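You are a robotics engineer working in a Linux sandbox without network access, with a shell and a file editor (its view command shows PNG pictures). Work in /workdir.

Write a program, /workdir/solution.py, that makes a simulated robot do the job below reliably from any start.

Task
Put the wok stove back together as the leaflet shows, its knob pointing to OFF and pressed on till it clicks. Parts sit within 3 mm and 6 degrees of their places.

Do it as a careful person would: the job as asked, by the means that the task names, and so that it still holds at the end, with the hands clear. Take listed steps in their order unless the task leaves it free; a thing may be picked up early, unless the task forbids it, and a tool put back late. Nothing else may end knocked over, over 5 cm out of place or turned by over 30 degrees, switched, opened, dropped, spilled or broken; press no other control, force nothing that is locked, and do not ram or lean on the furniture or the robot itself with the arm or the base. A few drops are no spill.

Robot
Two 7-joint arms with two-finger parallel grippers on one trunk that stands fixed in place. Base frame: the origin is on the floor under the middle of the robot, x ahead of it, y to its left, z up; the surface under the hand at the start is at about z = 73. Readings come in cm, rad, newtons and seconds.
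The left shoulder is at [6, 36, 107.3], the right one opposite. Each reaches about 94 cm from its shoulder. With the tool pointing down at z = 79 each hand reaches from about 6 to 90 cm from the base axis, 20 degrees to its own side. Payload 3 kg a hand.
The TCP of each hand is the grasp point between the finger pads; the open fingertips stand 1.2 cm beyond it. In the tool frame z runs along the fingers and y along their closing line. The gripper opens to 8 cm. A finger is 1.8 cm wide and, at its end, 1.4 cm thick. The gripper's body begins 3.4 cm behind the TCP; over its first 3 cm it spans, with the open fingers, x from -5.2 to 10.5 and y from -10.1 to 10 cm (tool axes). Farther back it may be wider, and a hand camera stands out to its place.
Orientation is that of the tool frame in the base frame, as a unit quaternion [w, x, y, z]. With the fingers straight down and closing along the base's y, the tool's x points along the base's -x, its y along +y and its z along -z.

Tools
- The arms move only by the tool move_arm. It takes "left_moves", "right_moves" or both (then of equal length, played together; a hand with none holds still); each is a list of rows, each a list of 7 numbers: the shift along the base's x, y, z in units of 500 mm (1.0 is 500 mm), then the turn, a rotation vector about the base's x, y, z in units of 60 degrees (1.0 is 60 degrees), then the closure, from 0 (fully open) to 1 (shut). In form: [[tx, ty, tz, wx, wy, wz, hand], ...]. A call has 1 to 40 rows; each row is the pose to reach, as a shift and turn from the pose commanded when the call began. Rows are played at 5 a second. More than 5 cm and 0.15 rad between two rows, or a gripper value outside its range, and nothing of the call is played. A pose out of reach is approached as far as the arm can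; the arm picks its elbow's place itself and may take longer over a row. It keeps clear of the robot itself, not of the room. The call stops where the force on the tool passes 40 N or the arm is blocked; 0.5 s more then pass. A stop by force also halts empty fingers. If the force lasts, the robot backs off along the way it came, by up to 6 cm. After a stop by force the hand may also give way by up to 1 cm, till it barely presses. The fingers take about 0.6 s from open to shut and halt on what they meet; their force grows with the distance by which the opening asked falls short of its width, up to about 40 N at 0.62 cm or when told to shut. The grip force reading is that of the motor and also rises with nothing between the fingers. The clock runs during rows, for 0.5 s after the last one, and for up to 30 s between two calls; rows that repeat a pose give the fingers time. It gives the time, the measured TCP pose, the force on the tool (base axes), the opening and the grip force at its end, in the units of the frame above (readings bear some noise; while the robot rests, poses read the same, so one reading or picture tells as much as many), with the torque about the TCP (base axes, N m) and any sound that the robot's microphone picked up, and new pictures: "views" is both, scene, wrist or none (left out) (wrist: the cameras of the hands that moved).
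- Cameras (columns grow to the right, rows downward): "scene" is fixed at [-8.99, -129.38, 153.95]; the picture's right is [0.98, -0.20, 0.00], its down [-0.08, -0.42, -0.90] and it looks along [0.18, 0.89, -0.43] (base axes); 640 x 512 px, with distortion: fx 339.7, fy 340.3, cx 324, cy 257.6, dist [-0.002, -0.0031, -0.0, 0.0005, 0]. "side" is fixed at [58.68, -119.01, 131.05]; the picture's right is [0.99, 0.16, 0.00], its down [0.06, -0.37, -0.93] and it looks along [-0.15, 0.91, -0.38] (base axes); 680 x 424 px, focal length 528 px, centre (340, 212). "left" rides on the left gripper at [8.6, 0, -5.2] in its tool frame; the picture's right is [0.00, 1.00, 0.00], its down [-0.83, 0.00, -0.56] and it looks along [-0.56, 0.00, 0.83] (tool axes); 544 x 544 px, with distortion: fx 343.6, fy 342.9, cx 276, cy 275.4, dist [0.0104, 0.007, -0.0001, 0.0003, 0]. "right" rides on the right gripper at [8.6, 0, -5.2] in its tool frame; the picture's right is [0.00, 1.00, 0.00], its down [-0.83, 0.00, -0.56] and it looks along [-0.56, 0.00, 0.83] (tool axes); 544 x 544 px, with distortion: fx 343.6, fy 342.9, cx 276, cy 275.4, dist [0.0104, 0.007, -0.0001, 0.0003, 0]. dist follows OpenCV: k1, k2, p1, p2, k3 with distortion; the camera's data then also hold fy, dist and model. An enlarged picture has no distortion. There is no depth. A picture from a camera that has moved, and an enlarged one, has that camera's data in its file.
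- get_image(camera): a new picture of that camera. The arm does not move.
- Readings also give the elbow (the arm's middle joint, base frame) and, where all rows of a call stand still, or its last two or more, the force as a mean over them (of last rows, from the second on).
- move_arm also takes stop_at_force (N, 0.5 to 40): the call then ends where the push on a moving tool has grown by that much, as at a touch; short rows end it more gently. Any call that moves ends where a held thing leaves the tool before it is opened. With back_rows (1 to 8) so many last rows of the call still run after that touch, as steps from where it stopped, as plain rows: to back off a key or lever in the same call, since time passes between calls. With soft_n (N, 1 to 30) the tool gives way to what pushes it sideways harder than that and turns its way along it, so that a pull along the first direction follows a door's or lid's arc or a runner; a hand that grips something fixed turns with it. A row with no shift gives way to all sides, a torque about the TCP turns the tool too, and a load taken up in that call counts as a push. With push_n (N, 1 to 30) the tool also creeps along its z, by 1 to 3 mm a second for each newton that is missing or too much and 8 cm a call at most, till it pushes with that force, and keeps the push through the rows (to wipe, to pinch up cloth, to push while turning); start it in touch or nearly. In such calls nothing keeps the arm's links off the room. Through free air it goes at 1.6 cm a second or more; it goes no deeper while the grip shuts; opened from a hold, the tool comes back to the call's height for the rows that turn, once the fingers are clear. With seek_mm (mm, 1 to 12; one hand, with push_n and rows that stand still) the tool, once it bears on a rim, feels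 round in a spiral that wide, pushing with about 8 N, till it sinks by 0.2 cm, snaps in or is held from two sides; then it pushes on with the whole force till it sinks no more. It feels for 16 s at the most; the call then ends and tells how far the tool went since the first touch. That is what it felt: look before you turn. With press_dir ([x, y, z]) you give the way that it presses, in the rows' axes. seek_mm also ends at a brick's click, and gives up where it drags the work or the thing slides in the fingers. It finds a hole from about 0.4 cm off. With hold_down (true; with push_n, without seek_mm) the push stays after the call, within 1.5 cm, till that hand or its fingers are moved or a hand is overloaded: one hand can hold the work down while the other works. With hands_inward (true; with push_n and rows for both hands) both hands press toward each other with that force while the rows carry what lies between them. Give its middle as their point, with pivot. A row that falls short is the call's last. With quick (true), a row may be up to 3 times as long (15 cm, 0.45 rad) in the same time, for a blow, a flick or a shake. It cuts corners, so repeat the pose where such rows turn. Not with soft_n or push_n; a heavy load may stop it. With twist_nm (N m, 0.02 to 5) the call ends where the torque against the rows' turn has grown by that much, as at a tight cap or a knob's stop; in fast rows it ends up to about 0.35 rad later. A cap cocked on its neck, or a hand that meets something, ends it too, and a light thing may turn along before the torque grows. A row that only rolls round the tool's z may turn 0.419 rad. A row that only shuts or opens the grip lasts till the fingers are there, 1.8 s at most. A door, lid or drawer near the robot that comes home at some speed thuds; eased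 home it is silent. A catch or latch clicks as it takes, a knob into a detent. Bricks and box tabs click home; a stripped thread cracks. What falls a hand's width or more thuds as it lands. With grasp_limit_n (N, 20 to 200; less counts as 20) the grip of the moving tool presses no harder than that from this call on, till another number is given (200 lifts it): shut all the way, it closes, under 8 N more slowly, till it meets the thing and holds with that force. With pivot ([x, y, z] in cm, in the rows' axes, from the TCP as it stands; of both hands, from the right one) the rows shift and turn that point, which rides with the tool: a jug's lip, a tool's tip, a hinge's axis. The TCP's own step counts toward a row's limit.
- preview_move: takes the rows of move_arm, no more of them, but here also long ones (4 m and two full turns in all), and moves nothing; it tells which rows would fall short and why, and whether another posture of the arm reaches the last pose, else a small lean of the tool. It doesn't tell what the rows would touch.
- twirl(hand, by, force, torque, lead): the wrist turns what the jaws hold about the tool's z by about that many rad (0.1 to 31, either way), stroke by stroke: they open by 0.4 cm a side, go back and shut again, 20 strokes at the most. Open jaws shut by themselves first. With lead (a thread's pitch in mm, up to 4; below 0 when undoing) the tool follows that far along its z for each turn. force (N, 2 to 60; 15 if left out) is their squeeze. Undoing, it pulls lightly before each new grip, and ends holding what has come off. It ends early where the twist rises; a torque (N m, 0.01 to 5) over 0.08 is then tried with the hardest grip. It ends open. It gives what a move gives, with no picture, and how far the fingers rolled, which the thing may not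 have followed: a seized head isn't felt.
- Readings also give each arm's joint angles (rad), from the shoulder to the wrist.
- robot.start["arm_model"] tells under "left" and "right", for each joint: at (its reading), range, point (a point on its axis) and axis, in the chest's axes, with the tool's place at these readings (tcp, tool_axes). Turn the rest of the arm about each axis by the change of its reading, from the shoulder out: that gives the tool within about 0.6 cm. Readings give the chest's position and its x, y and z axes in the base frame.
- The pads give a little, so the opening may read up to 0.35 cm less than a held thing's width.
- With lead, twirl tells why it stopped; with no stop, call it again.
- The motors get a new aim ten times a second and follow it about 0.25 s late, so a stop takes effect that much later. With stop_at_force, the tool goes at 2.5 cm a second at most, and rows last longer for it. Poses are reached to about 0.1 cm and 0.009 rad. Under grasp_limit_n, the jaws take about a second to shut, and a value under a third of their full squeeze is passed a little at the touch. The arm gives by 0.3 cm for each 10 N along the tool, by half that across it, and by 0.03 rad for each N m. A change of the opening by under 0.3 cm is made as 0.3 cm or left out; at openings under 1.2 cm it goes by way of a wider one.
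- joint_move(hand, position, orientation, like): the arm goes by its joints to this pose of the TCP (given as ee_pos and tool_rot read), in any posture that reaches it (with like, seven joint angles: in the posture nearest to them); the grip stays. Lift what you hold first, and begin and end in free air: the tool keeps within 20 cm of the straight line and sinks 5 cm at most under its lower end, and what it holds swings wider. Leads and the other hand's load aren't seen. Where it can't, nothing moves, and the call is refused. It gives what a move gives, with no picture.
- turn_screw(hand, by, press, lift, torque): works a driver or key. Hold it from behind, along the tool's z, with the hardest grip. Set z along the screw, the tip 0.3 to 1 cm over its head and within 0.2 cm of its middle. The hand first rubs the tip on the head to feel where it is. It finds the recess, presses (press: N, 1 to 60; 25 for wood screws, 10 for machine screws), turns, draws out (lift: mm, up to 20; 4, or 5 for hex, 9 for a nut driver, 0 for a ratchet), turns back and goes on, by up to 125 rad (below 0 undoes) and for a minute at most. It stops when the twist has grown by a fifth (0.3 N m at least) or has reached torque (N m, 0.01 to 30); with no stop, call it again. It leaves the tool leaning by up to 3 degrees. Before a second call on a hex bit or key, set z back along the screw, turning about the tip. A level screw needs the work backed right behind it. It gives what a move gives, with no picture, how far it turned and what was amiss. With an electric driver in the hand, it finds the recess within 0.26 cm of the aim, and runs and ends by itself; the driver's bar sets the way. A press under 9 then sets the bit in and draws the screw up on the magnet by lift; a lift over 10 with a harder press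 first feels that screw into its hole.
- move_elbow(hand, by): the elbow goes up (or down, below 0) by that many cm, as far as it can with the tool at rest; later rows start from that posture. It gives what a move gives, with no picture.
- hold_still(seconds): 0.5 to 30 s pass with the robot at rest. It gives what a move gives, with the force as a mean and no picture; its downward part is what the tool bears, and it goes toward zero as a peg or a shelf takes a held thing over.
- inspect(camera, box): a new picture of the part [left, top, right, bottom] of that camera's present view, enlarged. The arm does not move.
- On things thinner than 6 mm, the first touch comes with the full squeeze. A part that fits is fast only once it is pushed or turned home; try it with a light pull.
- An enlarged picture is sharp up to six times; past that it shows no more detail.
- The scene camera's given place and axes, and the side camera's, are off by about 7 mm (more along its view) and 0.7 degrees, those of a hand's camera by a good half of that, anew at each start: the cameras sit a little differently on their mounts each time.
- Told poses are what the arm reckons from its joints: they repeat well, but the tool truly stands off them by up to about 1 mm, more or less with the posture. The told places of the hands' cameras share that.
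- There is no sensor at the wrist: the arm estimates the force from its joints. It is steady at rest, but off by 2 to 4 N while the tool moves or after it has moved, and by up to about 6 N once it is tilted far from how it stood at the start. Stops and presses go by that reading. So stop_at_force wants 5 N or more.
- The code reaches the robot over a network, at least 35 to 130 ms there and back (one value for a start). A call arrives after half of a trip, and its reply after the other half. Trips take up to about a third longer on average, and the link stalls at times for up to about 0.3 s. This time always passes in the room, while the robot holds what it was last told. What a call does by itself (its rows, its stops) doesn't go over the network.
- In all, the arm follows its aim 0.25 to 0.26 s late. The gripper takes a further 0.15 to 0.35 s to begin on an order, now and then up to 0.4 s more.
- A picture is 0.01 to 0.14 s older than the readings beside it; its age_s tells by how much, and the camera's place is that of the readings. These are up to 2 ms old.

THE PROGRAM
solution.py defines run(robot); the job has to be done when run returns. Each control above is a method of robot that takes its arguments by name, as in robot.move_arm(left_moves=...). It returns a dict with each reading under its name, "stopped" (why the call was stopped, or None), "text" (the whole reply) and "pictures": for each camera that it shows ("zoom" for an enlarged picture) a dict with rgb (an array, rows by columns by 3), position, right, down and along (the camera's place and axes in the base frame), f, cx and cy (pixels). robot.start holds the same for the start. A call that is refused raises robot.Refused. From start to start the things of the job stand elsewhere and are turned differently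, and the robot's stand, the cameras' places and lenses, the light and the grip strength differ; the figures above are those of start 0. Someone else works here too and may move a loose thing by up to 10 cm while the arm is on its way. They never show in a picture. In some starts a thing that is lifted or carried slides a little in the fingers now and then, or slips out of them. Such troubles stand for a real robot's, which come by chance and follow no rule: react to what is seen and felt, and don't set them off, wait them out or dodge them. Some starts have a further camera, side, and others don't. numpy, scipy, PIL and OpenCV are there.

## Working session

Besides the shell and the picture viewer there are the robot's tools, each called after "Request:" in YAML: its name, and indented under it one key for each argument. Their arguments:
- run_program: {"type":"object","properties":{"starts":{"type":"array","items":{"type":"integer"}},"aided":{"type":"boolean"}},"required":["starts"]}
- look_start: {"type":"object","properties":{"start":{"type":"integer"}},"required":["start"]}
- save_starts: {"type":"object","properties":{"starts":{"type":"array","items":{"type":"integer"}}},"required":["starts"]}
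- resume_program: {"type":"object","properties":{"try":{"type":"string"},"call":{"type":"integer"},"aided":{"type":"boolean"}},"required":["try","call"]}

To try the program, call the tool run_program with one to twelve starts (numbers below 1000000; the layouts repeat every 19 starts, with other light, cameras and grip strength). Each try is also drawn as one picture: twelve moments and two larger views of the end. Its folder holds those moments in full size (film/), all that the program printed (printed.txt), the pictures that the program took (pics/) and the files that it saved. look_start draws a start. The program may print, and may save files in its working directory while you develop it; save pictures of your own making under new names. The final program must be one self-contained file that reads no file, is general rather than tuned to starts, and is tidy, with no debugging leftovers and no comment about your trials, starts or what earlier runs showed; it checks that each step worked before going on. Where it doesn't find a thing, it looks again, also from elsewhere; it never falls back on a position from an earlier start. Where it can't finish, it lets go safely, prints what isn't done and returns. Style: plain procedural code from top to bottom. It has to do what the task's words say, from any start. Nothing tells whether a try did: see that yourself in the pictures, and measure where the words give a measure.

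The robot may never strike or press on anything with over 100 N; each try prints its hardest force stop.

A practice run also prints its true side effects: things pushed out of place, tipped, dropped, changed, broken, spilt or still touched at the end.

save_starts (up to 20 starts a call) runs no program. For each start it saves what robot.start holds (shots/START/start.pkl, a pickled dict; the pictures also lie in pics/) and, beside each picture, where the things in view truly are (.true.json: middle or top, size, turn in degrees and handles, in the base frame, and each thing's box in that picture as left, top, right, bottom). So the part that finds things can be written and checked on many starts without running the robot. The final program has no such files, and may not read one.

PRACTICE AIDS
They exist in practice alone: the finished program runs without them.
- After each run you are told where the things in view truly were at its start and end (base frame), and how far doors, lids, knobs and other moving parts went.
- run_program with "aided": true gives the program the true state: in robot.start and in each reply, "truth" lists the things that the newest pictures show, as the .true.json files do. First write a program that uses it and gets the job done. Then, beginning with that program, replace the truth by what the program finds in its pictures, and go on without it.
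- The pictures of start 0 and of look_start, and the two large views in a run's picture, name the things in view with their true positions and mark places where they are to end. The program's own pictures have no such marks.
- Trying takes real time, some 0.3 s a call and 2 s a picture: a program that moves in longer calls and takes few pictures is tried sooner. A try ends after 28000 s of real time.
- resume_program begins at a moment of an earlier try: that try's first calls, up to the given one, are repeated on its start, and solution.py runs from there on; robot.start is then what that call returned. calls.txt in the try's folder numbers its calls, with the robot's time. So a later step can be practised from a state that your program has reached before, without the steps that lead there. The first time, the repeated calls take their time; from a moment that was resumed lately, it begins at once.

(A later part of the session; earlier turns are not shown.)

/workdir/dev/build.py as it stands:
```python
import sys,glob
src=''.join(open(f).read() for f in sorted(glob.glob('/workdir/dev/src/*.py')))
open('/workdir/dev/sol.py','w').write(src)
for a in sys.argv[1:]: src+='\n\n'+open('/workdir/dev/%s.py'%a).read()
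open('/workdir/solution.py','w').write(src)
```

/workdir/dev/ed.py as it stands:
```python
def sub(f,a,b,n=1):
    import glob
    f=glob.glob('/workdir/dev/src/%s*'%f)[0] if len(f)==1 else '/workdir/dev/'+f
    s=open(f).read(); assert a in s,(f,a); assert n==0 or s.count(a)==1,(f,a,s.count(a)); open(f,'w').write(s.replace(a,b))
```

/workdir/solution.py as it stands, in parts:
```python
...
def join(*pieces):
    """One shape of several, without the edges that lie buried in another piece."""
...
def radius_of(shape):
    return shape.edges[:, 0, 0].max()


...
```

```bash
cd /workdir && awk -F'[][ ]' '$2>=293 && $2<=345' runs/046_start96/log.txt | cut -c1-190; echo; awk -F'[][ ]' '$2>=405 && $2<=445' runs/046_start106/log.txt | cut -c1-190
```

```text
[293 480s]   measure ring cap [0.8] OK [74.33  2.94 84.29] t0.1 h-0.9 moved [ 0.1   0.   -0.02] 0.1deg
[293 480s] SEATED ring cap [ 0.1   0.   -0.02] t0.1 h-0.8
[293 480s] END check_rings None
[293 480s] plan wok support left w1.0 cost 0.0 yaw -0 lean 0 [-0.  0.  7.] reach 20.1 (0.0s)
[293 480s] plan wok support left w1.0 cost 5.6 yaw -0 lean 30 [-0.    0.    7.99] reach 27.8 (0.8s)
[298 492s]   measure wok support [0.82] OK [64.82 22.38 74.22] t0.0 h-0.3 moved [ 0.03 -0.05 -0.  ] 0.0deg
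[298 492s] plan wok support left w1.0 cost 5.6 yaw -0 lean 30 [ 0.   -0.    7.99] reach 27.8 (0.8s)
[301 498s]   measure wok support [0.7, 0.7] OK [64.75 22.36 74.22] t0.0 h-0.3 moved [-0.06 -0.03 -0.  ] 0.0deg
[305 506s] STOP stopped in row 6 (left hand): the held thing left the tool; the commanded pose is now the measured one {'left': [0.6, -2.8, -1.6]}
[305 506s] DROPPED at [64.71 22.33 84.73] t150.2 h179.9 picked at [64.78 22.35 82.22]
[305 506s] survey (66, 22, 0, -15)
[309 511s]   measure wok support [0.8] OK [64.69 22.48 74.21] t0.0 h-0.3 moved [ 0.11 -0.16 -0.  ] 0.0deg
[309 511s] missing []
[309 511s] plan wok support left w1.0 cost 0.0 yaw -0 lean 0 [ 0. -0.  7.] reach 20.2 (0.0s)
[309 511s] plan wok support left w1.0 cost 5.6 yaw -0 lean 30 [ 0.   -0.    7.99] reach 27.9 (0.8s)
[312 518s]   measure wok support [0.79] OK [64.72 22.45 74.21] t0.0 h-0.3 moved [ 0.03 -0.03 -0.  ] 0.0deg
[312 518s] plan wok support left w1.0 cost 5.6 yaw -0 lean 30 [0.   0.   7.99] reach 27.9 (0.8s)
[315 523s]   measure wok support [0.7, 0.7] OK [64.69 22.42 74.21] t0.0 h-0.3 moved [-0.03 -0.03 -0.  ] 0.0deg
[319 530s] PICKED wok support 1.01
[320 532s] STOP stopped in row 3 (left hand): the held thing left the tool; the commanded pose is now the measured one {'left': [-0.9, -3.6, 0.0]}
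[320 532s] DROPPED at [64.7  22.46 91.86] t150.0 h179.7 picked at [64.74 22.43 82.26]
[320 532s] survey (66, 22, 0, -15)
[324 537s]   measure wok support [0.74] OK [64.79 22.39 74.21] t0.0 h0.3 moved [-0.13  0.1  -0.  ] 0.0deg
[324 537s] missing []
[324 537s] plan wok support left w1.0 cost 0.0 yaw 0 lean 0 [-0. -0.  7.] reach 20.1 (0.0s)
[324 537s] plan wok support left w1.0 cost 5.6 yaw 0 lean 30 [0.   0.   7.99] reach 27.8 (0.9s)
[327 544s]   measure wok support [0.81] OK [64.84 22.34 74.21] t0.0 h0.3 moved [ 0.05 -0.05 -0.  ] 0.0deg
[327 544s] plan wok support left w1.0 cost 5.6 yaw 0 lean 30 [ 0.   -0.    7.99] reach 27.7 (0.8s)
[330 549s]   measure wok support [0.75] OK [64.77 22.31 74.21] t0.0 h0.3 moved [-0.08 -0.03 -0.  ] 0.0deg
[334 557s] PICKED wok support 1.01
[338 563s]   measure wok support [0.89] OK [79.67 -6.43 85.04] t0.8 h-45.3 moved [ 0.22 -0.16 -0.04] 0.7deg
[339 563s]   stove 0.87 [74.2   2.89 81.22] t0.0 h-0.4 moved [-0.02 -0.04  0.  ]
[342 567s]   measure wok support [0.89] OK [79.43 -6.35 84.02] t0.6 h-45.3 moved [ 0.05 -0.01  0.02] 0.4deg
[343 567s]   stove 0.90 [74.22  2.88 81.22] t0.0 h-0.3 moved [ 0.01 -0.01  0.  ]

[409 670s] lower short -0.05 off [-0.04 -0.05 -0.05] yaw -45 reach 20.9
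[414 676s]   measure wok support [0.68, 0.68] OK [61.75 15.19 81.25] t0.0 h135.0 moved [-0.05  0.1   0.  ] 0.0deg
[414 676s] SEATED wok support [ 0.11 -0.04  0.  ] t0.0 h0.1
[414 676s] plan gas knob right w3.8 cost 0.0 yaw -1 lean 0 [ 0.   -0.    1.55] reach 35.7 (0.1s)
[414 676s] plan gas knob right w3.8 cost 9.8 yaw 19 lean 40 [0.  0.  2.2] reach 21.4 (11.0s)
[418 698s]   measure gas knob [0.75] OK [ 48.41 -28.    72.94] t2.5 h-41.1 moved [ 0.17  0.05 -0.03] 2.5deg
[418 698s] plan gas knob right w3.8 cost 8.9 yaw 18 lean 50 [ 0.   -0.    2.66] reach 18.5 (12.5s)
[421 714s]   measure gas knob [0.76] OK [ 48.33 -27.99  72.96] t0.6 h-41.1 moved [-0.08  0.01  0.03] 1.9deg
[425 722s] PICKED gas knob 3.65
[426 726s] STOP stopped in row 15 (right hand): the held thing left the tool; the commanded pose is now the measured one {'right': [-0.9, -1.1, 1.0]}
[426 726s] SOUND heard thud
[426 726s] DROPPED at [52.31 -9.42 94.16] t130.3 h-92.9 picked at [ 48.27 -28.06  75.69]
[431 733s]   measure gas knob [0.89, 0.67] OK [ 51.46 -11.95  74.07] t1.8 h24.0 moved [ 0.04  0.09 -0.39] 4.2deg
[433 738s]   measure gas knob [0.76, 0.69] OK [ 51.53 -11.93  74.1 ] t0.3 h24.0 moved [0.07 0.02 0.03] 1.9deg
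[433 738s] END rummage gas knob [ 52.31  -9.42 170.   -30.  ] [ 51.53 -11.93  74.1 ] t0.3 h24.0 4s
[433 738s] plan gas knob left w3.8 cost 0.2 yaw 14 lean 0 [0.   0.   1.55] reach 13.7 (0.2s)
[433 738s] plan gas knob right w3.8 cost 2.0 yaw 104 lean 10 [ 0.   -0.    1.69] reach 26.9 (2.1s)
[436 747s]   measure gas knob [0.85, 0.72] OK [ 51.58 -11.83  74.19] t0.3 h24.2 moved [0.05 0.1  0.09] 0.5deg
[436 747s] plan gas knob right w3.8 cost 1.9 yaw 104 lean 10 [-0.    0.    1.69] reach 26.9 (2.0s)
[439 754s]   measure gas knob [0.83, 0.65] OK [ 51.56 -11.8   74.2 ] t0.4 h24.0 moved [-0.02  0.03  0.01] 0.2deg
[443 762s] PICKED gas knob 3.72
```

```bash
cd /workdir && grep -H "DROPPED at" runs/0{23,27,32,36,45,46,47}*/log.txt runs/023*/printed.txt 2>/dev/null | cut -c6-150; grep -h "plan wok support" runs/0{27,32,46}*/log.txt | awk '{print $7,$12,$13}' | sort | uniq -c
```

```text
032_start83/log.txt:[145 229s] DROPPED at [ 77.14 -15.17  90.67] t179.8 h-143.7 picked at [ 80.58 -26.8   76.12]
032_start85/log.txt:[79 138s] DROPPED at [74.47 41.6  86.71] t179.5 h165.9 picked at [75.03 45.24 76.09]
032_start85/log.txt:[250 393s] DROPPED at [57.27 -5.07 89.09] t179.6 h-150.0 picked at [ 52.45 -10.41  75.84]
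032_start88/log.txt:[114 191s] DROPPED at [ 74.14 -14.22  89.16] t179.6 h-179.9 picked at [ 77.72 -22.45  78.46]
032_start92/log.txt:[181 299s] DROPPED at [65.55  0.12 89.12] t179.6 h-120.7 picked at [ 57.71 -41.65  76.02]
032_start94/log.txt:[189 299s] DROPPED at [ 66.33 -22.5   89.06] t179.7 h-105.0 picked at [ 66.28 -22.48  77.14]
046_start100/log.txt:[237 418s] DROPPED at [58.69  5.26 87.03] t157.3 h179.1 picked at [58.69  5.2  75.28]
046_start100/log.txt:[276 531s] DROPPED at [79.7  24.24 86.51] t156.0 h29.2 picked at [ 40.84 -40.46 107.68]
046_start101/log.txt:[172 291s] DROPPED at [ 66.03 -25.74  90.17] t179.8 h-133.8 picked at [ 65.72 -27.74  75.69]
046_start102/log.txt:[203 328s] DROPPED at [ 71.32 -17.52  87.95] t179.9 h-104.8 picked at [ 71.34 -17.44  76.  ]
046_start106/log.txt:[426 726s] DROPPED at [52.31 -9.42 94.16] t130.3 h-92.9 picked at [ 48.27 -28.06  75.69]
046_start96/log.txt:[82 147s] DROPPED at [79.14 40.98 86.56] t179.8 h179.3 picked at [79.99 45.95 75.95]
046_start96/log.txt:[305 506s] DROPPED at [64.71 22.33 84.73] t150.2 h179.9 picked at [64.78 22.35 82.22]
046_start96/log.txt:[320 532s] DROPPED at [64.7  22.46 91.86] t150.0 h179.7 picked at [64.74 22.43 82.26]
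      1   
      6 cost 0 [
     22 cost 0 [-0.
     34 cost 0 [0.
      4 cost 10 [
      1 cost 10 [-0.
      5 cost 10 [0.
      2 cost 20 [
      2 cost 20 [-0.
     10 cost 20 [0.
    158 w1.0 lean 0
     16 w1.0 lean 10
     24 w1.0 lean 20
     10 w1.0 lean 30
      2 w1.0 lean 40
      2 w5.6 lean 20
```

```bash
cd /workdir/dev && python3 - <<'E'
from ed import sub
sub('g','radius_of(shape) - 0.03','radius_of(shape) - 0.08')
sub('g','''        print(f"Not done: {trouble}. Still to go on:", ", ".join(item.kind.name for item in items if not item.seated))
''','''        left_over = ", ".join(item.kind.name for item in items if not item.seated)
        print(f"Not done: {trouble}. Still to go on: {left_over or 'nothing else'}.")
''')
E
python3 build.py debug && python3 -c "import ast;ast.parse(open('/workdir/solution.py').read())"
```

```text
(no output)
```

Request:
run_program:
  starts: [108]

```text
start 108: the program ran to its end; ended at 677 s after 425 calls; force stops 0; side effects: none; picture: runs/048_start108/film.png
truly, at the start (base frame, cm): drip pan middle [88.1, 38.6, 75.0], turned 3.0 degrees; burner base middle [82.8, -12.5, 76.5], turned -90.0 degrees; flame ring middle [82.8, -25.5, 74.9], turned -90.0 degrees; ring cap middle [68.8, -32.5, 74.8], turned -12.0 degrees; burner crown middle [73.6, -13.5, 75.5], turned 17.0 degrees; centre cap middle [53.7, 7.1, 74.0], turned -59.0 degrees; wok support middle [63.6, 44.0, 78.8], turned 0.0 degrees; wok support middle [63.6, 38.5, 78.8], turned 0.0 degrees; wok support middle [63.6, 33.0, 78.8], turned 0.0 degrees; wok support middle [63.6, 27.5, 78.8], turned 0.0 degrees; gas knob middle [63.2, -22.0, 75.4], turned 68.0 degrees; wok stove middle [72.9, 8.0, 78.6], turned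 -90.0 degrees; blue draining board middle [72.3, 8.0, 74.5], turned -90.0 degrees
truly, at the end (base frame, cm): drip pan middle [74.0, 7.9, 82.0], turned -22.0 degrees; burner base middle [74.1, 8.0, 83.6], turned -90.0 degrees; flame ring middle [74.1, 8.1, 84.3], turned -121.0 degrees; ring cap middle [74.1, 8.0, 85.0], turned 109.0 degrees; burner crown middle [74.1, 8.1, 85.5], turned -43.0 degrees; centre cap middle [74.1, 8.1, 86.9], turned -57.0 degrees; wok support middle [80.5, 1.7, 85.8], turned -45.0 degrees; wok support middle [80.5, 14.4, 85.8], turned 45.0 degrees; wok support middle [67.8, 1.6, 85.8], turned -135.0 degrees; wok support middle [67.7, 14.4, 85.8], turned 135.0 degrees; gas knob middle [61.1, 8.0, 82.5], turned -91.0 degrees; green tray middle [47.3, -68.5, 74.5], turned -90.0 degrees
```

Request:
run_program:
  starts: [109,110,111,112,113,114,115,116,117,118,119,120]

```text
start 109: the program ran to its end; ended at 719 s after 436 calls; force stops 0; side effects: none; picture: runs/049_start109/film.png
truly, at the start (base frame, cm): drip pan middle [76.8, 33.9, 75.0], turned -122.0 degrees; burner base middle [77.8, -22.5, 76.5], turned -90.0 degrees; flame ring middle [77.8, -35.5, 74.9], turned -90.0 degrees; ring cap middle [63.8, -35.5, 74.9], turned -90.0 degrees; burner crown middle [66.3, -22.5, 75.5], turned -90.0 degrees; centre cap middle [49.0, -6.6, 74.0], turned -88.0 degrees; wok support middle [58.6, 34.0, 78.8], turned 0.0 degrees; wok support middle [58.6, 28.5, 78.8], turned 0.0 degrees; wok support middle [58.6, 23.0, 78.8], turned 0.0 degrees; wok support middle [58.6, 17.5, 78.8], turned 0.0 degrees; gas knob middle [46.6, -28.6, 74.2], turned 144.0 degrees; wok stove middle [67.9, -2.0, 78.6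], turned -90.0 degrees; blue draining board middle [67.3, -2.0, 74.5], turned -90.0 degrees
truly, at the end (base frame, cm): drip pan middle [69.1, -2.0, 82.0], turned -122.0 degrees; burner base middle [69.1, -2.0, 83.6], turned -90.0 degrees; flame ring middle [69.2, -2.0, 84.3], turned -90.0 degrees; ring cap middle [69.1, -1.9, 85.0], turned -91.0 degrees; burner crown middle [69.1, -2.0, 85.5], turned -90.0 degrees; centre cap middle [69.1, -2.0, 86.9], turned -88.0 degrees; wok support middle [62.7, 4.4, 85.8], turned 135.0 degrees; wok support middle [75.4, 4.3, 85.8], turned 45.0 degrees; wok support middle [75.4, -8.3, 85.8], turned -45.0 degrees; wok support middle [62.7, -8.3, 85.8], turned -135.0 degrees; gas knob middle [56.1, -2.0, 82.5], turned -90.0 degrees

start 110: the program ran to its end; ended at 732 s after 453 calls; force stops 1, the hardest at 40 N; side effects: none; picture: runs/049_start110/film.png
truly, at the start (base frame, cm): drip pan middle [85.2, 23.5, 74.9], turned -159.0 degrees; burner base middle [77.8, -22.5, 76.5], turned -90.0 degrees; flame ring middle [76.3, -37.4, 74.9], turned 150.0 degrees; ring cap middle [60.2, -43.2, 74.6], turned -26.0 degrees; burner crown middle [68.1, -20.7, 75.5], turned -179.0 degrees; centre cap middle [48.8, 6.8, 74.0], turned 43.0 degrees; wok support middle [58.6, 34.0, 78.8], turned 0.0 degrees; wok support middle [58.6, 28.5, 78.8], turned 0.0 degrees; wok support middle [58.6, 23.0, 78.8], turned 0.0 degrees; wok support middle [58.6, 17.5, 78.8], turned 0.0 degrees; gas knob middle [54.3, -26.6, 75.4], turned -81.0 degrees; wok stove middle [67.9, -2.0, 78.6], turned -90.0 degrees; blue draining board middle [67.3, -2.0, 74.5], turned -90.0 degrees
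truly, at the end (base frame, cm): drip pan middle [69.1, -2.0, 82.0], turned -155.0 degrees; burner base middle [69.1, -2.0, 83.6], turned -91.0 degrees; flame ring middle [69.1, -1.9, 84.3], turned 156.0 degrees; ring cap middle [69.1, -2.0, 85.0], turned -26.0 degrees; burner crown middle [69.1, -1.9, 85.5], turned -179.0 degrees; centre cap middle [69.1, -2.0, 86.9], turned 41.0 degrees; wok support middle [75.4, 4.3, 85.8], turned 45.0 degrees; wok support middle [62.7, 4.4, 85.8], turned 135.0 degrees; wok support middle [62.8, -8.3, 85.8], turned -135.0 degrees; wok support middle [75.4, -8.3, 85.8], turned -45.0 degrees; gas knob middle [56.1, -2.0, 82.5], turned -89.0 degrees

start 111: the program ran to its end; ended at 700 s after 430 calls; force stops 0; side effects: none; picture: runs/049_start111/film.png
truly, at the start (base frame, cm): drip pan middle [81.2, 24.0, 75.0], turned 47.0 degrees; burner base middle [77.8, -22.5, 76.5], turned -90.0 degrees; flame ring middle [77.0, -40.8, 74.9], turned 79.0 degrees; ring cap middle [61.3, -43.3, 74.6], turned 21.0 degrees; burner crown middle [66.3, -22.5, 75.5], turned -90.0 degrees; centre cap middle [49.2, -25.0, 74.4], turned 91.0 degrees; wok support middle [58.6, 34.0, 78.8], turned 0.0 degrees; wok support middle [58.6, 28.5, 78.8], turned 0.0 degrees; wok support middle [58.6, 23.0, 78.8], turned 0.0 degrees; wok support middle [58.6, 17.5, 78.8], turned 0.0 degrees; gas knob middle [57.0, -31.0, 75.4], turned 60.0 degrees; wok stove middle [67.9, -2.0, 78.6], turned -90.0 degrees; blue draining board middle [67.3, -2.0, 74.5], turned -90.0 degrees; stove leaflet middle [94.9, -33.2, 86.3], turned -90.0 degrees
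truly, at the end (base frame, cm): drip pan middle [69.2, -2.0, 82.0], turned 47.0 degrees; burner base middle [69.1, -2.0, 83.6], turned -90.0 degrees; flame ring middle [69.1, -2.0, 84.3], turned 79.0 degrees; ring cap middle [69.1, -1.9, 85.0], turned 21.0 degrees; burner crown middle [69.1, -2.0, 85.5], turned -90.0 degrees; centre cap middle [69.1, -1.9, 86.9], turned 92.0 degrees; wok support middle [75.4, -8.4, 85.8], turned -45.0 degrees; wok support middle [75.4, 4.4, 85.8], turned 45.0 degrees; wok support middle [62.8, 4.4, 85.8], turned 135.0 degrees; wok support middle [62.8, -8.3, 85.8], turned -135.0 degrees; gas knob middle [56.1, -2.0, 82.5], turned -90.0 degrees

start 112: the program ran to its end; ended at 680 s after 432 calls; force stops 0; side effects: none; picture: runs/049_start112/film.png
truly, at the start (base frame, cm): drip pan middle [78.0, 34.6, 75.0], turned -22.0 degrees; burner base middle [77.8, -17.5, 76.5], turned -90.0 degrees; flame ring middle [77.8, -30.5, 74.9], turned -90.0 degrees; ring cap middle [63.8, -30.5, 74.9], turned -90.0 degrees; burner crown middle [67.8, -14.9, 75.5], turned 151.0 degrees; centre cap middle [53.8, -18.7, 75.0], turned -47.0 degrees; wok support middle [58.6, 39.0, 78.8], turned 0.0 degrees; wok support middle [58.6, 33.5, 78.8], turned 0.0 degrees; wok support middle [58.6, 28.0, 78.8], turned 0.0 degrees; wok support middle [58.6, 22.5, 78.8], turned 0.0 degrees; gas knob middle [54.0, -33.6, 75.4], turned 27.0 degrees; wok stove middle [67.9, 3.0, 78.6], turned -90.0 degrees; blue draining board middle [67.3, 3.0, 74.5], turned -90.0 degrees
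truly, at the end (base frame, cm): drip pan middle [69.2, 3.0, 82.0], turned 14.0 degrees; burner base middle [69.1, 3.0, 83.6], turned -90.0 degrees; flame ring middle [69.1, 3.1, 84.3], turned -90.0 degrees; ring cap middle [69.0, 3.0, 85.0], turned -90.0 degrees; burner crown middle [69.1, 3.0, 85.5], turned 151.0 degrees; centre cap middle [69.1, 3.0, 86.9], turned -47.0 degrees; wok support middle [62.7, -3.3, 85.8], turned -135.0 degrees; wok support middle [75.5, 9.4, 85.8], turned 45.0 degrees; wok support middle [62.7, 9.4, 85.8], turned 135.0 degrees; wok support middle [75.5, -3.3, 85.8], turned -45.0 degrees; gas knob middle [56.1, 3.0, 82.5], turned -90.0 degrees

start 113: the program ran to its end; ended at 721 s after 452 calls; force stops 0; side effects: none; picture: runs/049_start113/film.png
truly, at the start (base frame, cm): drip pan middle [77.6, 35.3, 75.0], turned -50.0 degrees; burner base middle [77.8, -22.5, 76.5], turned -90.0 degrees; flame ring middle [76.4, -42.7, 74.8], turned 175.0 degrees; ring cap middle [63.8, -35.5, 74.9], turned -90.0 degrees; burner crown middle [66.3, -22.5, 75.5], turned -90.0 degrees; centre cap middle [53.3, -21.8, 75.0], turned -11.0 degrees; wok support middle [58.6, 34.0, 78.8], turned 0.0 degrees; wok support middle [58.6, 28.5, 78.8], turned 0.0 degrees; wok support middle [58.6, 23.0, 78.8], turned 0.0 degrees; wok support middle [58.6, 17.5, 78.8], turned 0.0 degrees; gas knob middle [48.2, -32.0, 74.2], turned 165.0 degrees; wok stove middle [67.9, -2.0, 78.6], turned -90.0 degrees; blue draining board middle [67.3, -2.0, 74.5], turned -90.0 degrees
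truly, at the end (base frame, cm): drip pan middle [69.2, -2.0, 82.0], turned -55.0 degrees; burner base middle [69.1, -1.9, 83.6], turned -90.0 degrees; flame ring middle [69.1, -2.0, 84.3], turned -175.0 degrees; ring cap middle [69.1, -2.0, 85.0], turned -87.0 degrees; burner crown middle [69.1, -2.0, 85.5], turned -90.0 degrees; centre cap middle [69.1, -1.9, 86.9], turned -11.0 degrees; wok support middle [62.8, 4.5, 85.8], turned 135.0 degrees; wok support middle [62.8, -8.3, 85.8], turned -135.0 degrees; wok support middle [75.5, -8.3, 85.8], turned -45.0 degrees; wok support middle [75.4, 4.4, 85.8], turned 45.0 degrees; gas knob middle [56.1, -2.0, 82.5], turned -90.0 degrees

start 114: the program ran to its end; ended at 743 s after 455 calls; force stops 0; side effects: none; picture: runs/049_start114/film.png
truly, at the start (base frame, cm): drip pan middle [78.1, 34.7, 75.0], turned -81.0 degrees; burner base middle [77.8, -22.5, 76.5], turned -90.0 degrees; flame ring middle [77.8, -35.5, 74.9], turned -90.0 degrees; ring cap middle [63.8, -35.5, 74.9], turned -90.0 degrees; burner crown middle [67.7, -23.9, 75.5], turned -13.0 degrees; centre cap middle [49.0, -16.9, 74.0], turned 98.0 degrees; wok support middle [58.6, 34.0, 78.8], turned 0.0 degrees; wok support middle [58.6, 28.5, 78.8], turned 0.0 degrees; wok support middle [58.6, 23.0, 78.8], turned 0.0 degrees; wok support middle [58.6, 17.5, 78.8], turned 0.0 degrees; gas knob middle [46.9, -31.5, 74.2], turned 93.0 degrees; wok stove middle [67.9, -2.0, 78.6], turned -90.0 degrees; blue draining board middle [67.3, -2.0, 74.5], turned -90.0 degrees
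truly, at the end (base frame, cm): drip pan middle [69.1, -1.9, 82.0], turned -80.0 degrees; burner base middle [69.1, -2.0, 83.6], turned -90.0 degrees; flame ring middle [69.1, -2.0, 84.3], turned -93.0 degrees; ring cap middle [69.1, -2.1, 85.0], turned -90.0 degrees; burner crown middle [69.1, -2.1, 85.5], turned -14.0 degrees; centre cap middle [69.1, -2.0, 86.9], turned 97.0 degrees; wok support middle [62.7, 4.4, 85.8], turned 135.0 degrees; wok support middle [62.8, -8.4, 85.8], turned -135.0 degrees; wok support middle [75.5, 4.3, 85.8], turned 45.0 degrees; wok support middle [75.5, -8.3, 85.8], turned -45.0 degrees; gas knob middle [56.1, -2.0, 82.5], turned -89.0 degrees

start 115: the program ran to its end; ended at 731 s after 453 calls; force stops 0; side effects: none; picture: runs/049_start115/film.png
truly, at the start (base frame, cm): drip pan middle [79.8, 38.3, 75.0], turned -118.0 degrees; burner base middle [82.8, -17.5, 76.5], turned -90.0 degrees; flame ring middle [82.8, -30.5, 74.9], turned -90.0 degrees; ring cap middle [68.8, -30.5, 74.9], turned -90.0 degrees; burner crown middle [71.3, -17.5, 75.5], turned -90.0 degrees; centre cap middle [52.3, 2.2, 73.8], turned 167.0 degrees; wok support middle [63.6, 39.0, 78.8], turned 0.0 degrees; wok support middle [63.6, 33.5, 78.8], turned 0.0 degrees; wok support middle [63.6, 28.0, 78.8], turned 0.0 degrees; wok support middle [63.6, 22.5, 78.8], turned 0.0 degrees; gas knob middle [59.2, -33.0, 75.4], turned 15.0 degrees; wok stove middle [72.9, 3.0, 78.6], turned -90.0 degrees; blue draining board middle [72.3, 3.0, 74.5], turned -90.0 degrees
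truly, at the end (base frame, cm): drip pan middle [74.1, 3.0, 82.0], turned -123.0 degrees; burner base middle [74.1, 3.1, 83.6], turned -90.0 degrees; flame ring middle [74.0, 3.1, 84.3], turned -90.0 degrees; ring cap middle [74.1, 3.0, 85.0], turned -90.0 degrees; burner crown middle [74.1, 3.1, 85.5], turned -90.0 degrees; centre cap middle [74.1, 3.0, 86.9], turned 168.0 degrees; wok support middle [67.8, -3.3, 85.8], turned -135.0 degrees; wok support middle [80.5, -3.3, 85.8], turned -45.0 degrees; wok support middle [80.5, 9.3, 85.8], turned 45.0 degrees; wok support middle [67.7, 9.4, 85.8], turned 134.0 degrees; gas knob middle [61.1, 3.0, 82.5], turned -90.0 degrees

start 116: the program ran to its end; ended at 694 s after 427 calls; force stops 0; side effects: none; picture: runs/049_start116/film.png
truly, at the start (base frame, cm): drip pan middle [72.4, 22.4, 75.0], turned 85.0 degrees; burner base middle [77.8, -22.5, 76.5], turned -90.0 degrees; flame ring middle [77.8, -35.5, 74.9], turned -90.0 degrees; ring cap middle [62.6, -39.6, 74.9], turned -85.0 degrees; burner crown middle [66.3, -22.5, 75.5], turned -90.0 degrees; centre cap middle [48.9, -21.0, 74.0], turned -147.0 degrees; wok support middle [58.6, 34.0, 78.8], turned 0.0 degrees; wok support middle [58.6, 28.5, 78.8], turned 0.0 degrees; wok support middle [58.6, 23.0, 78.8], turned 0.0 degrees; wok support middle [58.6, 17.5, 78.8], turned 0.0 degrees; gas knob middle [48.2, -31.4, 74.2], turned 57.0 degrees; wok stove middle [67.9, -2.0, 78.6], turned -90.0 degrees; blue draining board middle [67.3, -2.0, 74.5], turned -90.0 degrees
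truly, at the end (base frame, cm): drip pan middle [69.1, -2.0, 82.0], turned 85.0 degrees; burner base middle [69.1, -2.0, 83.6], turned -90.0 degrees; flame ring middle [69.1, -2.1, 84.3], turned -90.0 degrees; ring cap middle [69.1, -2.1, 85.0], turned -85.0 degrees; burner crown middle [69.1, -2.0, 85.5], turned -89.0 degrees; centre cap middle [69.1, -2.0, 86.9], turned -148.0 degrees; wok support middle [62.7, 4.4, 85.8], turned 135.0 degrees; wok support middle [75.5, 4.4, 85.8], turned 45.0 degrees; wok support middle [62.7, -8.3, 85.8], turned -135.0 degrees; wok support middle [75.4, -8.3, 85.8], turned -45.0 degrees; gas knob middle [56.1, -2.0, 82.5], turned -90.0 degrees

start 117: the program ran to its end; ended at 745 s after 461 calls; force stops 0; side effects: none; picture: runs/049_start117/film.png
truly, at the start (base frame, cm): drip pan middle [82.8, 24.6, 75.0], turned -32.0 degrees; burner base middle [77.8, -22.5, 76.5], turned -90.0 degrees; flame ring middle [75.2, -37.0, 74.9], turned -27.0 degrees; ring cap middle [59.8, -43.5, 74.5], turned -19.0 degrees; burner crown middle [67.5, -21.7, 75.5], turned 74.0 degrees; centre cap middle [48.9, -8.8, 74.0], turned 120.0 degrees; wok support middle [58.6, 34.0, 78.8], turned 0.0 degrees; wok support middle [58.6, 28.5, 78.8], turned 0.0 degrees; wok support middle [58.6, 23.0, 78.8], turned 0.0 degrees; wok support middle [58.6, 17.5, 78.8], turned 0.0 degrees; gas knob middle [53.3, -29.0, 75.4], turned 5.0 degrees; wok stove middle [67.9, -2.0, 78.6], turned -90.0 degrees; blue draining board middle [67.3, -2.0, 74.5], turned -90.0 degrees; stove leaflet middle [94.3, -32.0, 86.3], turned -90.0 degrees
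truly, at the end (base frame, cm): drip pan middle [69.2, -2.0, 82.0], turned -27.0 degrees; burner base middle [69.1, -2.0, 83.6], turned -90.0 degrees; flame ring middle [69.1, -2.0, 84.3], turned -23.0 degrees; ring cap middle [69.0, -2.0, 85.0], turned -20.0 degrees; burner crown middle [69.1, -2.0, 85.5], turned 74.0 degrees; centre cap middle [69.1, -2.0, 86.9], turned 123.0 degrees; wok support middle [62.8, -8.3, 85.8], turned -135.0 degrees; wok support middle [62.7, 4.4, 85.8], turned 135.0 degrees; wok support middle [75.5, -8.3, 85.8], turned -45.0 degrees; wok support middle [75.4, 4.4, 85.8], turned 45.0 degrees; gas knob middle [56.1, -2.0, 82.5], turned -89.0 degrees

start 118: the program ran to its end; ended at 840 s after 507 calls; force stops 0; side effects: none; picture: runs/049_start118/film.png
truly, at the start (base frame, cm): drip pan middle [75.8, 33.9, 75.0], turned -172.0 degrees; burner base middle [77.8, -22.5, 76.5], turned -90.0 degrees; flame ring middle [77.8, -35.5, 74.9], turned -90.0 degrees; ring cap middle [60.4, -27.4, 74.9], turned -20.0 degrees; burner crown middle [87.0, -3.8, 74.3], turned -168.0 degrees; centre cap middle [48.8, -8.0, 74.0], turned -47.0 degrees; wok support middle [58.6, 34.0, 78.8], turned 0.0 degrees; wok support middle [58.6, 28.5, 78.8], turned 0.0 degrees; wok support middle [58.6, 23.0, 78.8], turned 0.0 degrees; wok support middle [58.6, 17.5, 78.8], turned 0.0 degrees; gas knob middle [47.0, -26.7, 74.2], turned 165.0 degrees; wok stove middle [67.9, -2.0, 78.6], turned -90.0 degrees; blue draining board middle [67.3, -2.0, 74.5], turned -90.0 degrees
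truly, at the end (base frame, cm): drip pan middle [69.2, -2.0, 82.0], turned -168.0 degrees; burner base middle [69.1, -1.9, 83.6], turned -90.0 degrees; flame ring middle [69.2, -2.0, 84.3], turned -92.0 degrees; ring cap middle [69.2, -1.9, 85.0], turned -21.0 degrees; burner crown middle [69.1, -1.9, 85.5], turned -114.0 degrees; centre cap middle [69.1, -1.9, 86.9], turned -47.0 degrees; wok support middle [75.5, -8.3, 85.8], turned -45.0 degrees; wok support middle [62.8, -8.3, 85.8], turned -135.0 degrees; wok support middle [62.8, 4.4, 85.8], turned 135.0 degrees; wok support middle [75.5, 4.4, 85.8], turned 45.0 degrees; gas knob middle [56.1, -2.0, 82.5], turned -90.0 degrees

start 119: the program ran to its end; ended at 736 s after 446 calls; force stops 0; side effects: none; picture: runs/049_start119/film.png
truly, at the start (base frame, cm): drip pan middle [82.8, 34.3, 75.0], turned -15.0 degrees; burner base middle [87.8, -17.5, 76.5], turned -90.0 degrees; flame ring middle [87.8, -30.5, 74.9], turned -90.0 degrees; ring cap middle [71.7, -38.0, 74.6], turned -89.0 degrees; burner crown middle [78.4, -14.8, 75.5], turned 88.0 degrees; centre cap middle [58.9, 5.4, 74.0], turned -60.0 degrees; wok support middle [68.6, 39.0, 78.8], turned 0.0 degrees; wok support middle [68.6, 33.5, 78.8], turned 0.0 degrees; wok support middle [68.6, 28.0, 78.8], turned 0.0 degrees; wok support middle [68.6, 22.5, 78.8], turned 0.0 degrees; gas knob middle [62.4, -25.2, 75.4], turned 91.0 degrees; wok stove middle [77.9, 3.0, 78.6], turned -90.0 degrees; blue draining board middle [77.3, 3.0, 74.5], turned -90.0 degrees
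truly, at the end (base frame, cm): drip pan middle [79.2, 3.0, 82.0], turned -12.0 degrees; burner base middle [79.1, 2.9, 83.6], turned -90.0 degrees; flame ring middle [79.1, 3.0, 84.3], turned -60.0 degrees; ring cap middle [79.1, 2.9, 85.0], turned -75.0 degrees; burner crown middle [79.1, 3.0, 85.5], turned 30.0 degrees; centre cap middle [79.1, 3.0, 86.9], turned -58.0 degrees; wok support middle [72.8, -3.3, 85.8], turned -135.0 degrees; wok support middle [72.8, 9.4, 85.8], turned 135.0 degrees; wok support middle [85.4, 9.3, 85.8], turned 45.0 degrees; wok support middle [85.5, -3.4, 85.8], turned -45.0 degrees; gas knob middle [66.1, 3.0, 82.5], turned -89.0 degrees

start 120: the program ran to its end; ended at 629 s after 373 calls; force stops 0; side effects: none; picture: runs/049_start120/film.png
truly, at the start (base frame, cm): drip pan middle [86.8, 32.9, 75.0], turned 107.0 degrees; burner base middle [82.8, -17.5, 76.5], turned -90.0 degrees; flame ring middle [82.8, -30.5, 74.9], turned -90.0 degrees; ring cap middle [68.8, -30.5, 74.9], turned -90.0 degrees; burner crown middle [73.4, -15.3, 75.5], turned 25.0 degrees; centre cap middle [51.5, -17.3, 73.8], turned -69.0 degrees; wok support middle [63.6, 39.0, 78.8], turned 0.0 degrees; wok support middle [63.6, 33.5, 78.8], turned 0.0 degrees; wok support middle [63.6, 28.0, 78.8], turned 0.0 degrees; wok support middle [63.6, 22.5, 78.8], turned 0.0 degrees; gas knob middle [53.3, -26.4, 74.8], turned 58.0 degrees; wok stove middle [72.9, 3.0, 78.6], turned -90.0 degrees; blue draining board middle [72.3, 3.0, 74.5], turned -90.0 degrees
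truly, at the end (base frame, cm): drip pan middle [74.1, 3.0, 82.0], turned 93.0 degrees; burner base middle [74.1, 3.0, 83.6], turned -90.0 degrees; flame ring middle [74.1, 2.9, 84.3], turned -90.0 degrees; ring cap middle [74.1, 3.0, 85.0], turned -88.0 degrees; burner crown middle [74.1, 2.9, 85.5], turned 10.0 degrees; centre cap middle [74.1, 3.0, 86.9], turned -70.0 degrees; wok support middle [63.6, 39.0, 78.8], turned 0.0 degrees; wok support middle [79.5, 18.8, 77.0], turned -128.0 degrees; wok support middle [63.6, 28.0, 78.8], turned 0.0 degrees; wok support middle [80.4, -3.4, 85.8], turned -45.0 degrees; gas knob middle [53.3, -26.4, 74.8], turned 58.0 degrees
Not done: the wok support was not found. Still to go on: wok support, wok support, wok support, gas knob.
```

```bash
cd /workdir
python3 dev/odd.py 049 | grep -v "END check_rings True" | cut -c1-175 | awk 'BEGIN{n=0} /^==/{n=0} {n++; if(n<=22) print}'
```

```text
== 049_start109 layout 14 [436 719s] cpu 76
   [106 188s]   measure burner base [0.1, 0.2] NO [ 75.55 -24.43  74.81] t21.7 h-3.9 moved [-2.29 -1.95  0.48] 21.8deg
   [106 188s] PICK FAILED burner base None
   [106 188s] survey (80, -12, 170, -35)
== 049_start110 layout 15 [453 732s] cpu 72
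   [188 316s] STOP row 1 (right hand): the force on the tool passed its limit at 40 N (the readings are from after the stop); the commanded pose is now the measured one {'righ
   [405 655s] STOP row 4 (right hand): the held thing left the tool; the commanded pose is now the measured one {'right': [-2.2, 0.9, 1.4]}
   [405 655s] DROPPED at [ 54.25 -26.65  89.02] t179.2 h-171.9 picked at [ 54.33 -26.62  75.73]
   [410 664s]   measure gas knob [0.92, 0.67] OK [ 54.03 -26.37  74.09] t0.3 h98.9 moved [0.22 0.04 0.28] 5.4deg
   [412 669s] END rummage gas knob [ 54.25 -26.65 170.   -30.  ] [ 54.   -26.4   74.03] t0.1 h98.9 3s
== 049_start111 layout 16 [430 700s] cpu 62
== 049_start112 layout 17 [432 680s] cpu 60
   [77 140s]   measure drip pan [0.07, 0.11] NO [80.04 35.23 74.09] t26.5 h3.0 moved [ 1.94  0.64 -0.11] 26.3deg
   [77 140s] PICK FAILED drip pan None
   [77 140s] survey (72, 45, -60, -15)
== 049_start113 layout 18 [452 721s] cpu 77
   [83 152s]   measure drip pan [0.69] OK [68.29 -1.87 84.84] t0.3 h-1.4 moved [-0.72  0.11  0.05] 0.4deg
   [143 244s] STOP row 5 (right hand): the held thing left the tool; the commanded pose is now the measured one {'right': [-0.9, -0.3, 1.2]}
   [143 244s] DROPPED at [ 76.4  -38.38  91.24] t168.2 h179.0 picked at [ 76.52 -38.71  76.91]
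   [148 253s]   measure flame ring [0.88, 0.69] OK [ 76.73 -40.18  74.17] t0.4 h47.2 moved [-0.   -0.02 -0.73] 173.0deg
   [150 260s] END rummage flame ring [ 76.4  -38.38 170.   -30.  ] [ 76.71 -40.22  74.15] t0.5 h47.0 7s
   [212 357s]   measure burner crown [0.04, 0.3] NO [ 65.13 -21.78  74.71] t36.0 h5.2 moved [-1.22  0.69  0.47] 36.0deg
   [212 357s] PICK FAILED burner crown None
   [212 357s] survey (66, -22, 0, -15)
   [305 490s]   measure wok support [0.91] OK [ 74.33 -11.37  83.65] t0.8 h-45.2 moved [-0.03 -0.15 -1.38] 0.7deg
   [430 692s] STOP row 9 (right hand): force {'right': [-0.7, 0.4, 1.8]}
== 049_start114 layout 0 [455 743s] cpu 74
   [238 394s] STOP row 8 (right hand): force {'right': [-2.2, 0.9, -2.8]}
   [388 624s]   measure gas knob [0.2, 0.39] NO [ 47.16 -32.21  73.42] t26.4 h-86.5 moved [ 0.22 -0.79  0.4 ] 26.8deg
   [388 624s] PICK FAILED gas knob None
   [388 624s] survey (48, -38, 0, -25)
   [403 654s] STOP row 3 (right hand): the held thing left the tool; the commanded pose is now the measured one {'right': [-0.4, -0.1, -1.9]}
   [403 654s] DROPPED at [ 45.82 -24.06  85.13] t179.4 h175.4 picked at [ 45.88 -24.07  74.6 ]
   [408 663s]   measure gas knob [0.93, 0.66] OK [ 46.76 -23.92  72.9 ] t0.3 h-72.0 moved [ 0.21 -0.01  0.04] 5.2deg
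   [410 668s] END rummage gas knob [ 45.82 -24.06 170.   -30.  ] [ 46.74 -23.95  72.91] t0.2 h-71.8 3s
   [436 713s] STOP row 8 (right hand): force {'right': [0.4, 0.6, -1.2]}
   [437 716s] STOP row 5 (right hand): it sank and bears again, or is held from two sides; the commanded pose is now the measured one {'right': [-0.7, 0.2, 0.8]}
== 049_start115 layout 1 [453 731s] cpu 59
   [249 407s] STOP row 8 (left hand): force {'left': [-0.2, 1.2, 1.5]}
   [406 655s]   measure gas knob [0.08, 0.08] NO [ 57.51 -31.44  74.2 ] t26.4 h-165.2 moved [-1.64  1.52  0.01] 26.3deg
   [406 655s] PICK FAILED gas knob None
   [406 655s] survey (48, -38, 0, -25)
== 049_start116 layout 2 [427 694s] cpu 78
   [187 318s] STOP row 6 (right hand): the held thing left the tool; the commanded pose is now the measured one {'right': [1.2, -0.8, -1.8]}
   [187 318s] DROPPED at [ 66.22 -22.5   78.53] t180.0 h-105.0 picked at [ 66.26 -22.53  76.1 ]
   [192 326s]   measure burner crown [0.77, 0.8] OK [ 65.99 -22.47  74.16] t0.4 h-69.9 moved [ 0.04 -0.01 -1.66] 178.2deg
   [194 333s] END rummage burner crown [ 66.22 -22.5  170.   -30.  ] [ 66.01 -22.5   74.17] t0.4 h-69.8 5s
== 049_start117 layout 3 [461 745s] cpu 87
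   [111 195s] STOP row 6 (right hand): the held thing left the tool; the commanded pose is now the measured one {'right': [-1.6, -3.4, -0.4]}
   [111 195s] DROPPED at [ 77.86 -22.48  81.01] t180.0 h-179.1 picked at [ 77.76 -22.47  78.48]
   [116 205s]   measure burner base [0.8, 0.47] OK [ 77.84 -22.38  74.12] t0.2 h157.8 moved [-0.07 -0.09  0.09] 4.0deg
   [118 217s] END rummage burner base [ 77.86 -22.48 170.   -30.  ] [ 77.79 -22.41  74.13] t0.3 h157.5 11s
   [155 279s] OPENING CHANGED 1.64 1.57 [71.33  1.75 88.63] t179.5 h-30.7
   [388 630s]   measure wok support [0.78] OK [60.19  3.22 84.  ] t0.2 h135.2 moved [ 0.2   0.01 -1.02] 0.2deg
   [413 673s] STOP row 5 (right hand): the held thing left the tool; the commanded pose is now the measured one {'right': [-2.5, -1.3, -1.0]}
   [413 673s] SOUND heard thud
   [413 673s] DROPPED at [ 53.39 -27.78  90.19] t179.6 h-89.8 picked at [ 53.26 -28.95  75.73]
   [418 680s]   measure gas knob [0.91, 0.68] OK [ 53.18 -28.86  74.07] t1.0 h-174.0 moved [ 0.18 -0.02  0.38] 4.2deg
   [420 685s] END rummage gas knob [ 53.39 -27.78 170.   -30.  ] [ 53.2  -28.89  74.01] t0.2 h-173.9 3s
   [435 712s]   stove 0.55 [69.21 -2.01 81.21] t0.0 h-0.3 moved [ 0.1  -0.04 -0.  ]
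== 049_start118 layout 4 [507 840s] cpu 100
   [114 201s] STOP row 4 (right hand): the held thing left the tool; the commanded pose is now the measured one {'right': [0.6, -0.3, 0.8]}
   [114 201s] DROPPED at [ 77.62 -22.09  90.86] t179.9 h-179.5 picked at [ 77.75 -22.49  78.5 ]
   [121 223s] END rummage burner base [ 77.62 -22.09 170.   -30.  ] [ 78.56 -22.89  74.14] t0.2 h-25.2 12s
   [156 278s]   measure flame ring [0.07, 0.14] NO [ 79.37 -36.88  74.01] t16.9 h-1.0 moved [ 1.54 -1.38 -0.15] 17.0deg
   [156 278s] PICK FAILED flame ring None
   [156 278s] survey (72, -45, 60, -15)
   [221 378s] plan burner crown None
   [221 378s] plan wok support left w1.0 cost 12.2 yaw -180 lean 40 [-2.   0.   8.5] reach 37.2 (1.9s)
   [227 396s] plan wok support left w1.0 cost 11.0 yaw -180 lean 40 [-2.   0.   8.5] reach 37.1 (2.1s)
   [244 439s] END hook_and_drag None
   [248 445s]   measure wok support [0.83] OK [58.27 36.81 77.37] t10.8 h-0.3 moved [-1.42 -0.03 -0.66] 10.6deg
   [261 465s] END set_aside None
   [261 465s] END drag_out None
   [261 465s] END make_room None
   [261 465s] plan burner crown left w4.1 cost 15.2 yaw -180 lean 30 [0.   0.   2.07] reach 3.2 (1.0s)
   [261 465s] plan burner crown left w4.1 cost 15.7 yaw -180 lean 30 [0.   0.   2.07] reach 3.2 (1.2s)
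   [264 473s] plan burner crown left w4.1 cost 16.3 yaw -180 lean 30 [0.   0.   2.07] reach 2.9 (1.2s)
   [427 713s] STOP row 8 (left hand): force {'left': [1.8, 1.1, -1.0]}
   [428 717s] STOP row 5 (left hand): it sank and bears again, or is held from two sides; the commanded pose is now the measured one {'left': [1.3, 2.1, 0.0]}
   [486 812s] STOP row 9 (right hand): force {'right': [0.4, -0.6, 1.7]}
== 049_start119 layout 5 [446 736s] cpu 81
   [277 461s] plan wok support left w1.0 cost 11.3 yaw -0 lean 30 [-2.   -0.    7.99] reach 25.1 (1.6s)
   [282 475s] plan wok support left w1.0 cost 11.3 yaw -0 lean 30 [-2.   -0.    7.99] reach 25.1 (1.7s)
   [427 706s] STOP row 8 (right hand): force {'right': [1.0, -0.3, -0.1]}
   [428 708s] STOP row 5 (right hand): it sank and bears again, or is held from two sides; the commanded pose is now the measured one {'right': [0.0, 0.5, 2.4]}
== 049_start120 layout 6 [373 629s] cpu 71
   Not done: the wok support was not found. Still to go on: wok support, wok support, wok support, gas knob.
   [133 234s] STOP row 6 (right hand): the held thing left the tool; the commanded pose is now the measured one {'right': [0.1, -1.2, -0.6]}
   [133 234s] SOUND heard thud
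   [133 234s] DROPPED at [ 78.54 -22.94  90.58] t179.7 h-134.7 picked at [ 79.71 -27.41  76.06]
   [138 242s]   measure flame ring [0.69, 0.7, 0.71] OK [ 82.78 -30.53  74.15] t0.8 h-163.2 moved [ 0.02  0.01 -0.89] 173.3deg
   [140 252s] END rummage flame ring [ 78.54 -22.94 170.   -30.  ] [ 82.83 -30.54  74.18] t0.3 h-163.1 9s
   [324 537s] STOP row 11 (left hand): the held thing left the tool; the commanded pose is now the measured one {'left': [-0.1, 0.4, -0.8]}
   [324 537s] SOUND heard thud
   [324 537s] DROPPED at [76.35 16.54 93.83] t170.6 h-144.2 picked at [64.66 33.56 81.32]
   [324 537s] survey (80, 12, -170, -35)
   [329 548s]   measure wok support [0.26, 0.39] NO [78.16 16.13 74.2 ] t0.0 h-2.4 moved [-1.31 -0.5   0.  ] 0.0deg
   [330 548s]   measure wok support [0.19, 0.0] NO [59.47 35.86 74.2 ] t0.0 h-0.3 moved [-0.12 -0.04  0.  ] 0.0deg
   [330 548s] survey (66, 22, 0, -15)
   [334 556s]   measure wok support [0.2, 0.2] NO [77.78 19.71 74.2 ] t0.0 h1.0 moved [ 0.07 -0.05  0.  ] 0.0deg
   [334 556s] survey (64, -1, 0, -15)
   [338 567s] survey (80, -12, 170, -35)
   [342 575s]   measure wok support [0.11, 0.12] NO [ 90.19 -42.42  73.  ] t0.0 h-0.3 moved [-0.17  1.48  0.  ] 0.0deg
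   [343 575s]   measure wok support [0.27, 0.31] NO [70.73 -9.37 74.2 ] t0.0 h-1.3 moved [-1.37  0.68 -0.  ] 0.0deg
   [344 575s]   measure wok support [0.25, 0.35] NO [62.61 -9.37 74.2 ] t0.0 h-0.9 moved [-1.49  0.68  0.  ] 0.0deg
   [344 575s] survey (72, 45, -60, -15)
   [349 589s]   measure wok support [0.28, 0.28] NO [46.53 64.36 73.  ] t0.0 h-0.1 moved [0.14 0.02 0.  ] 0.0deg
```

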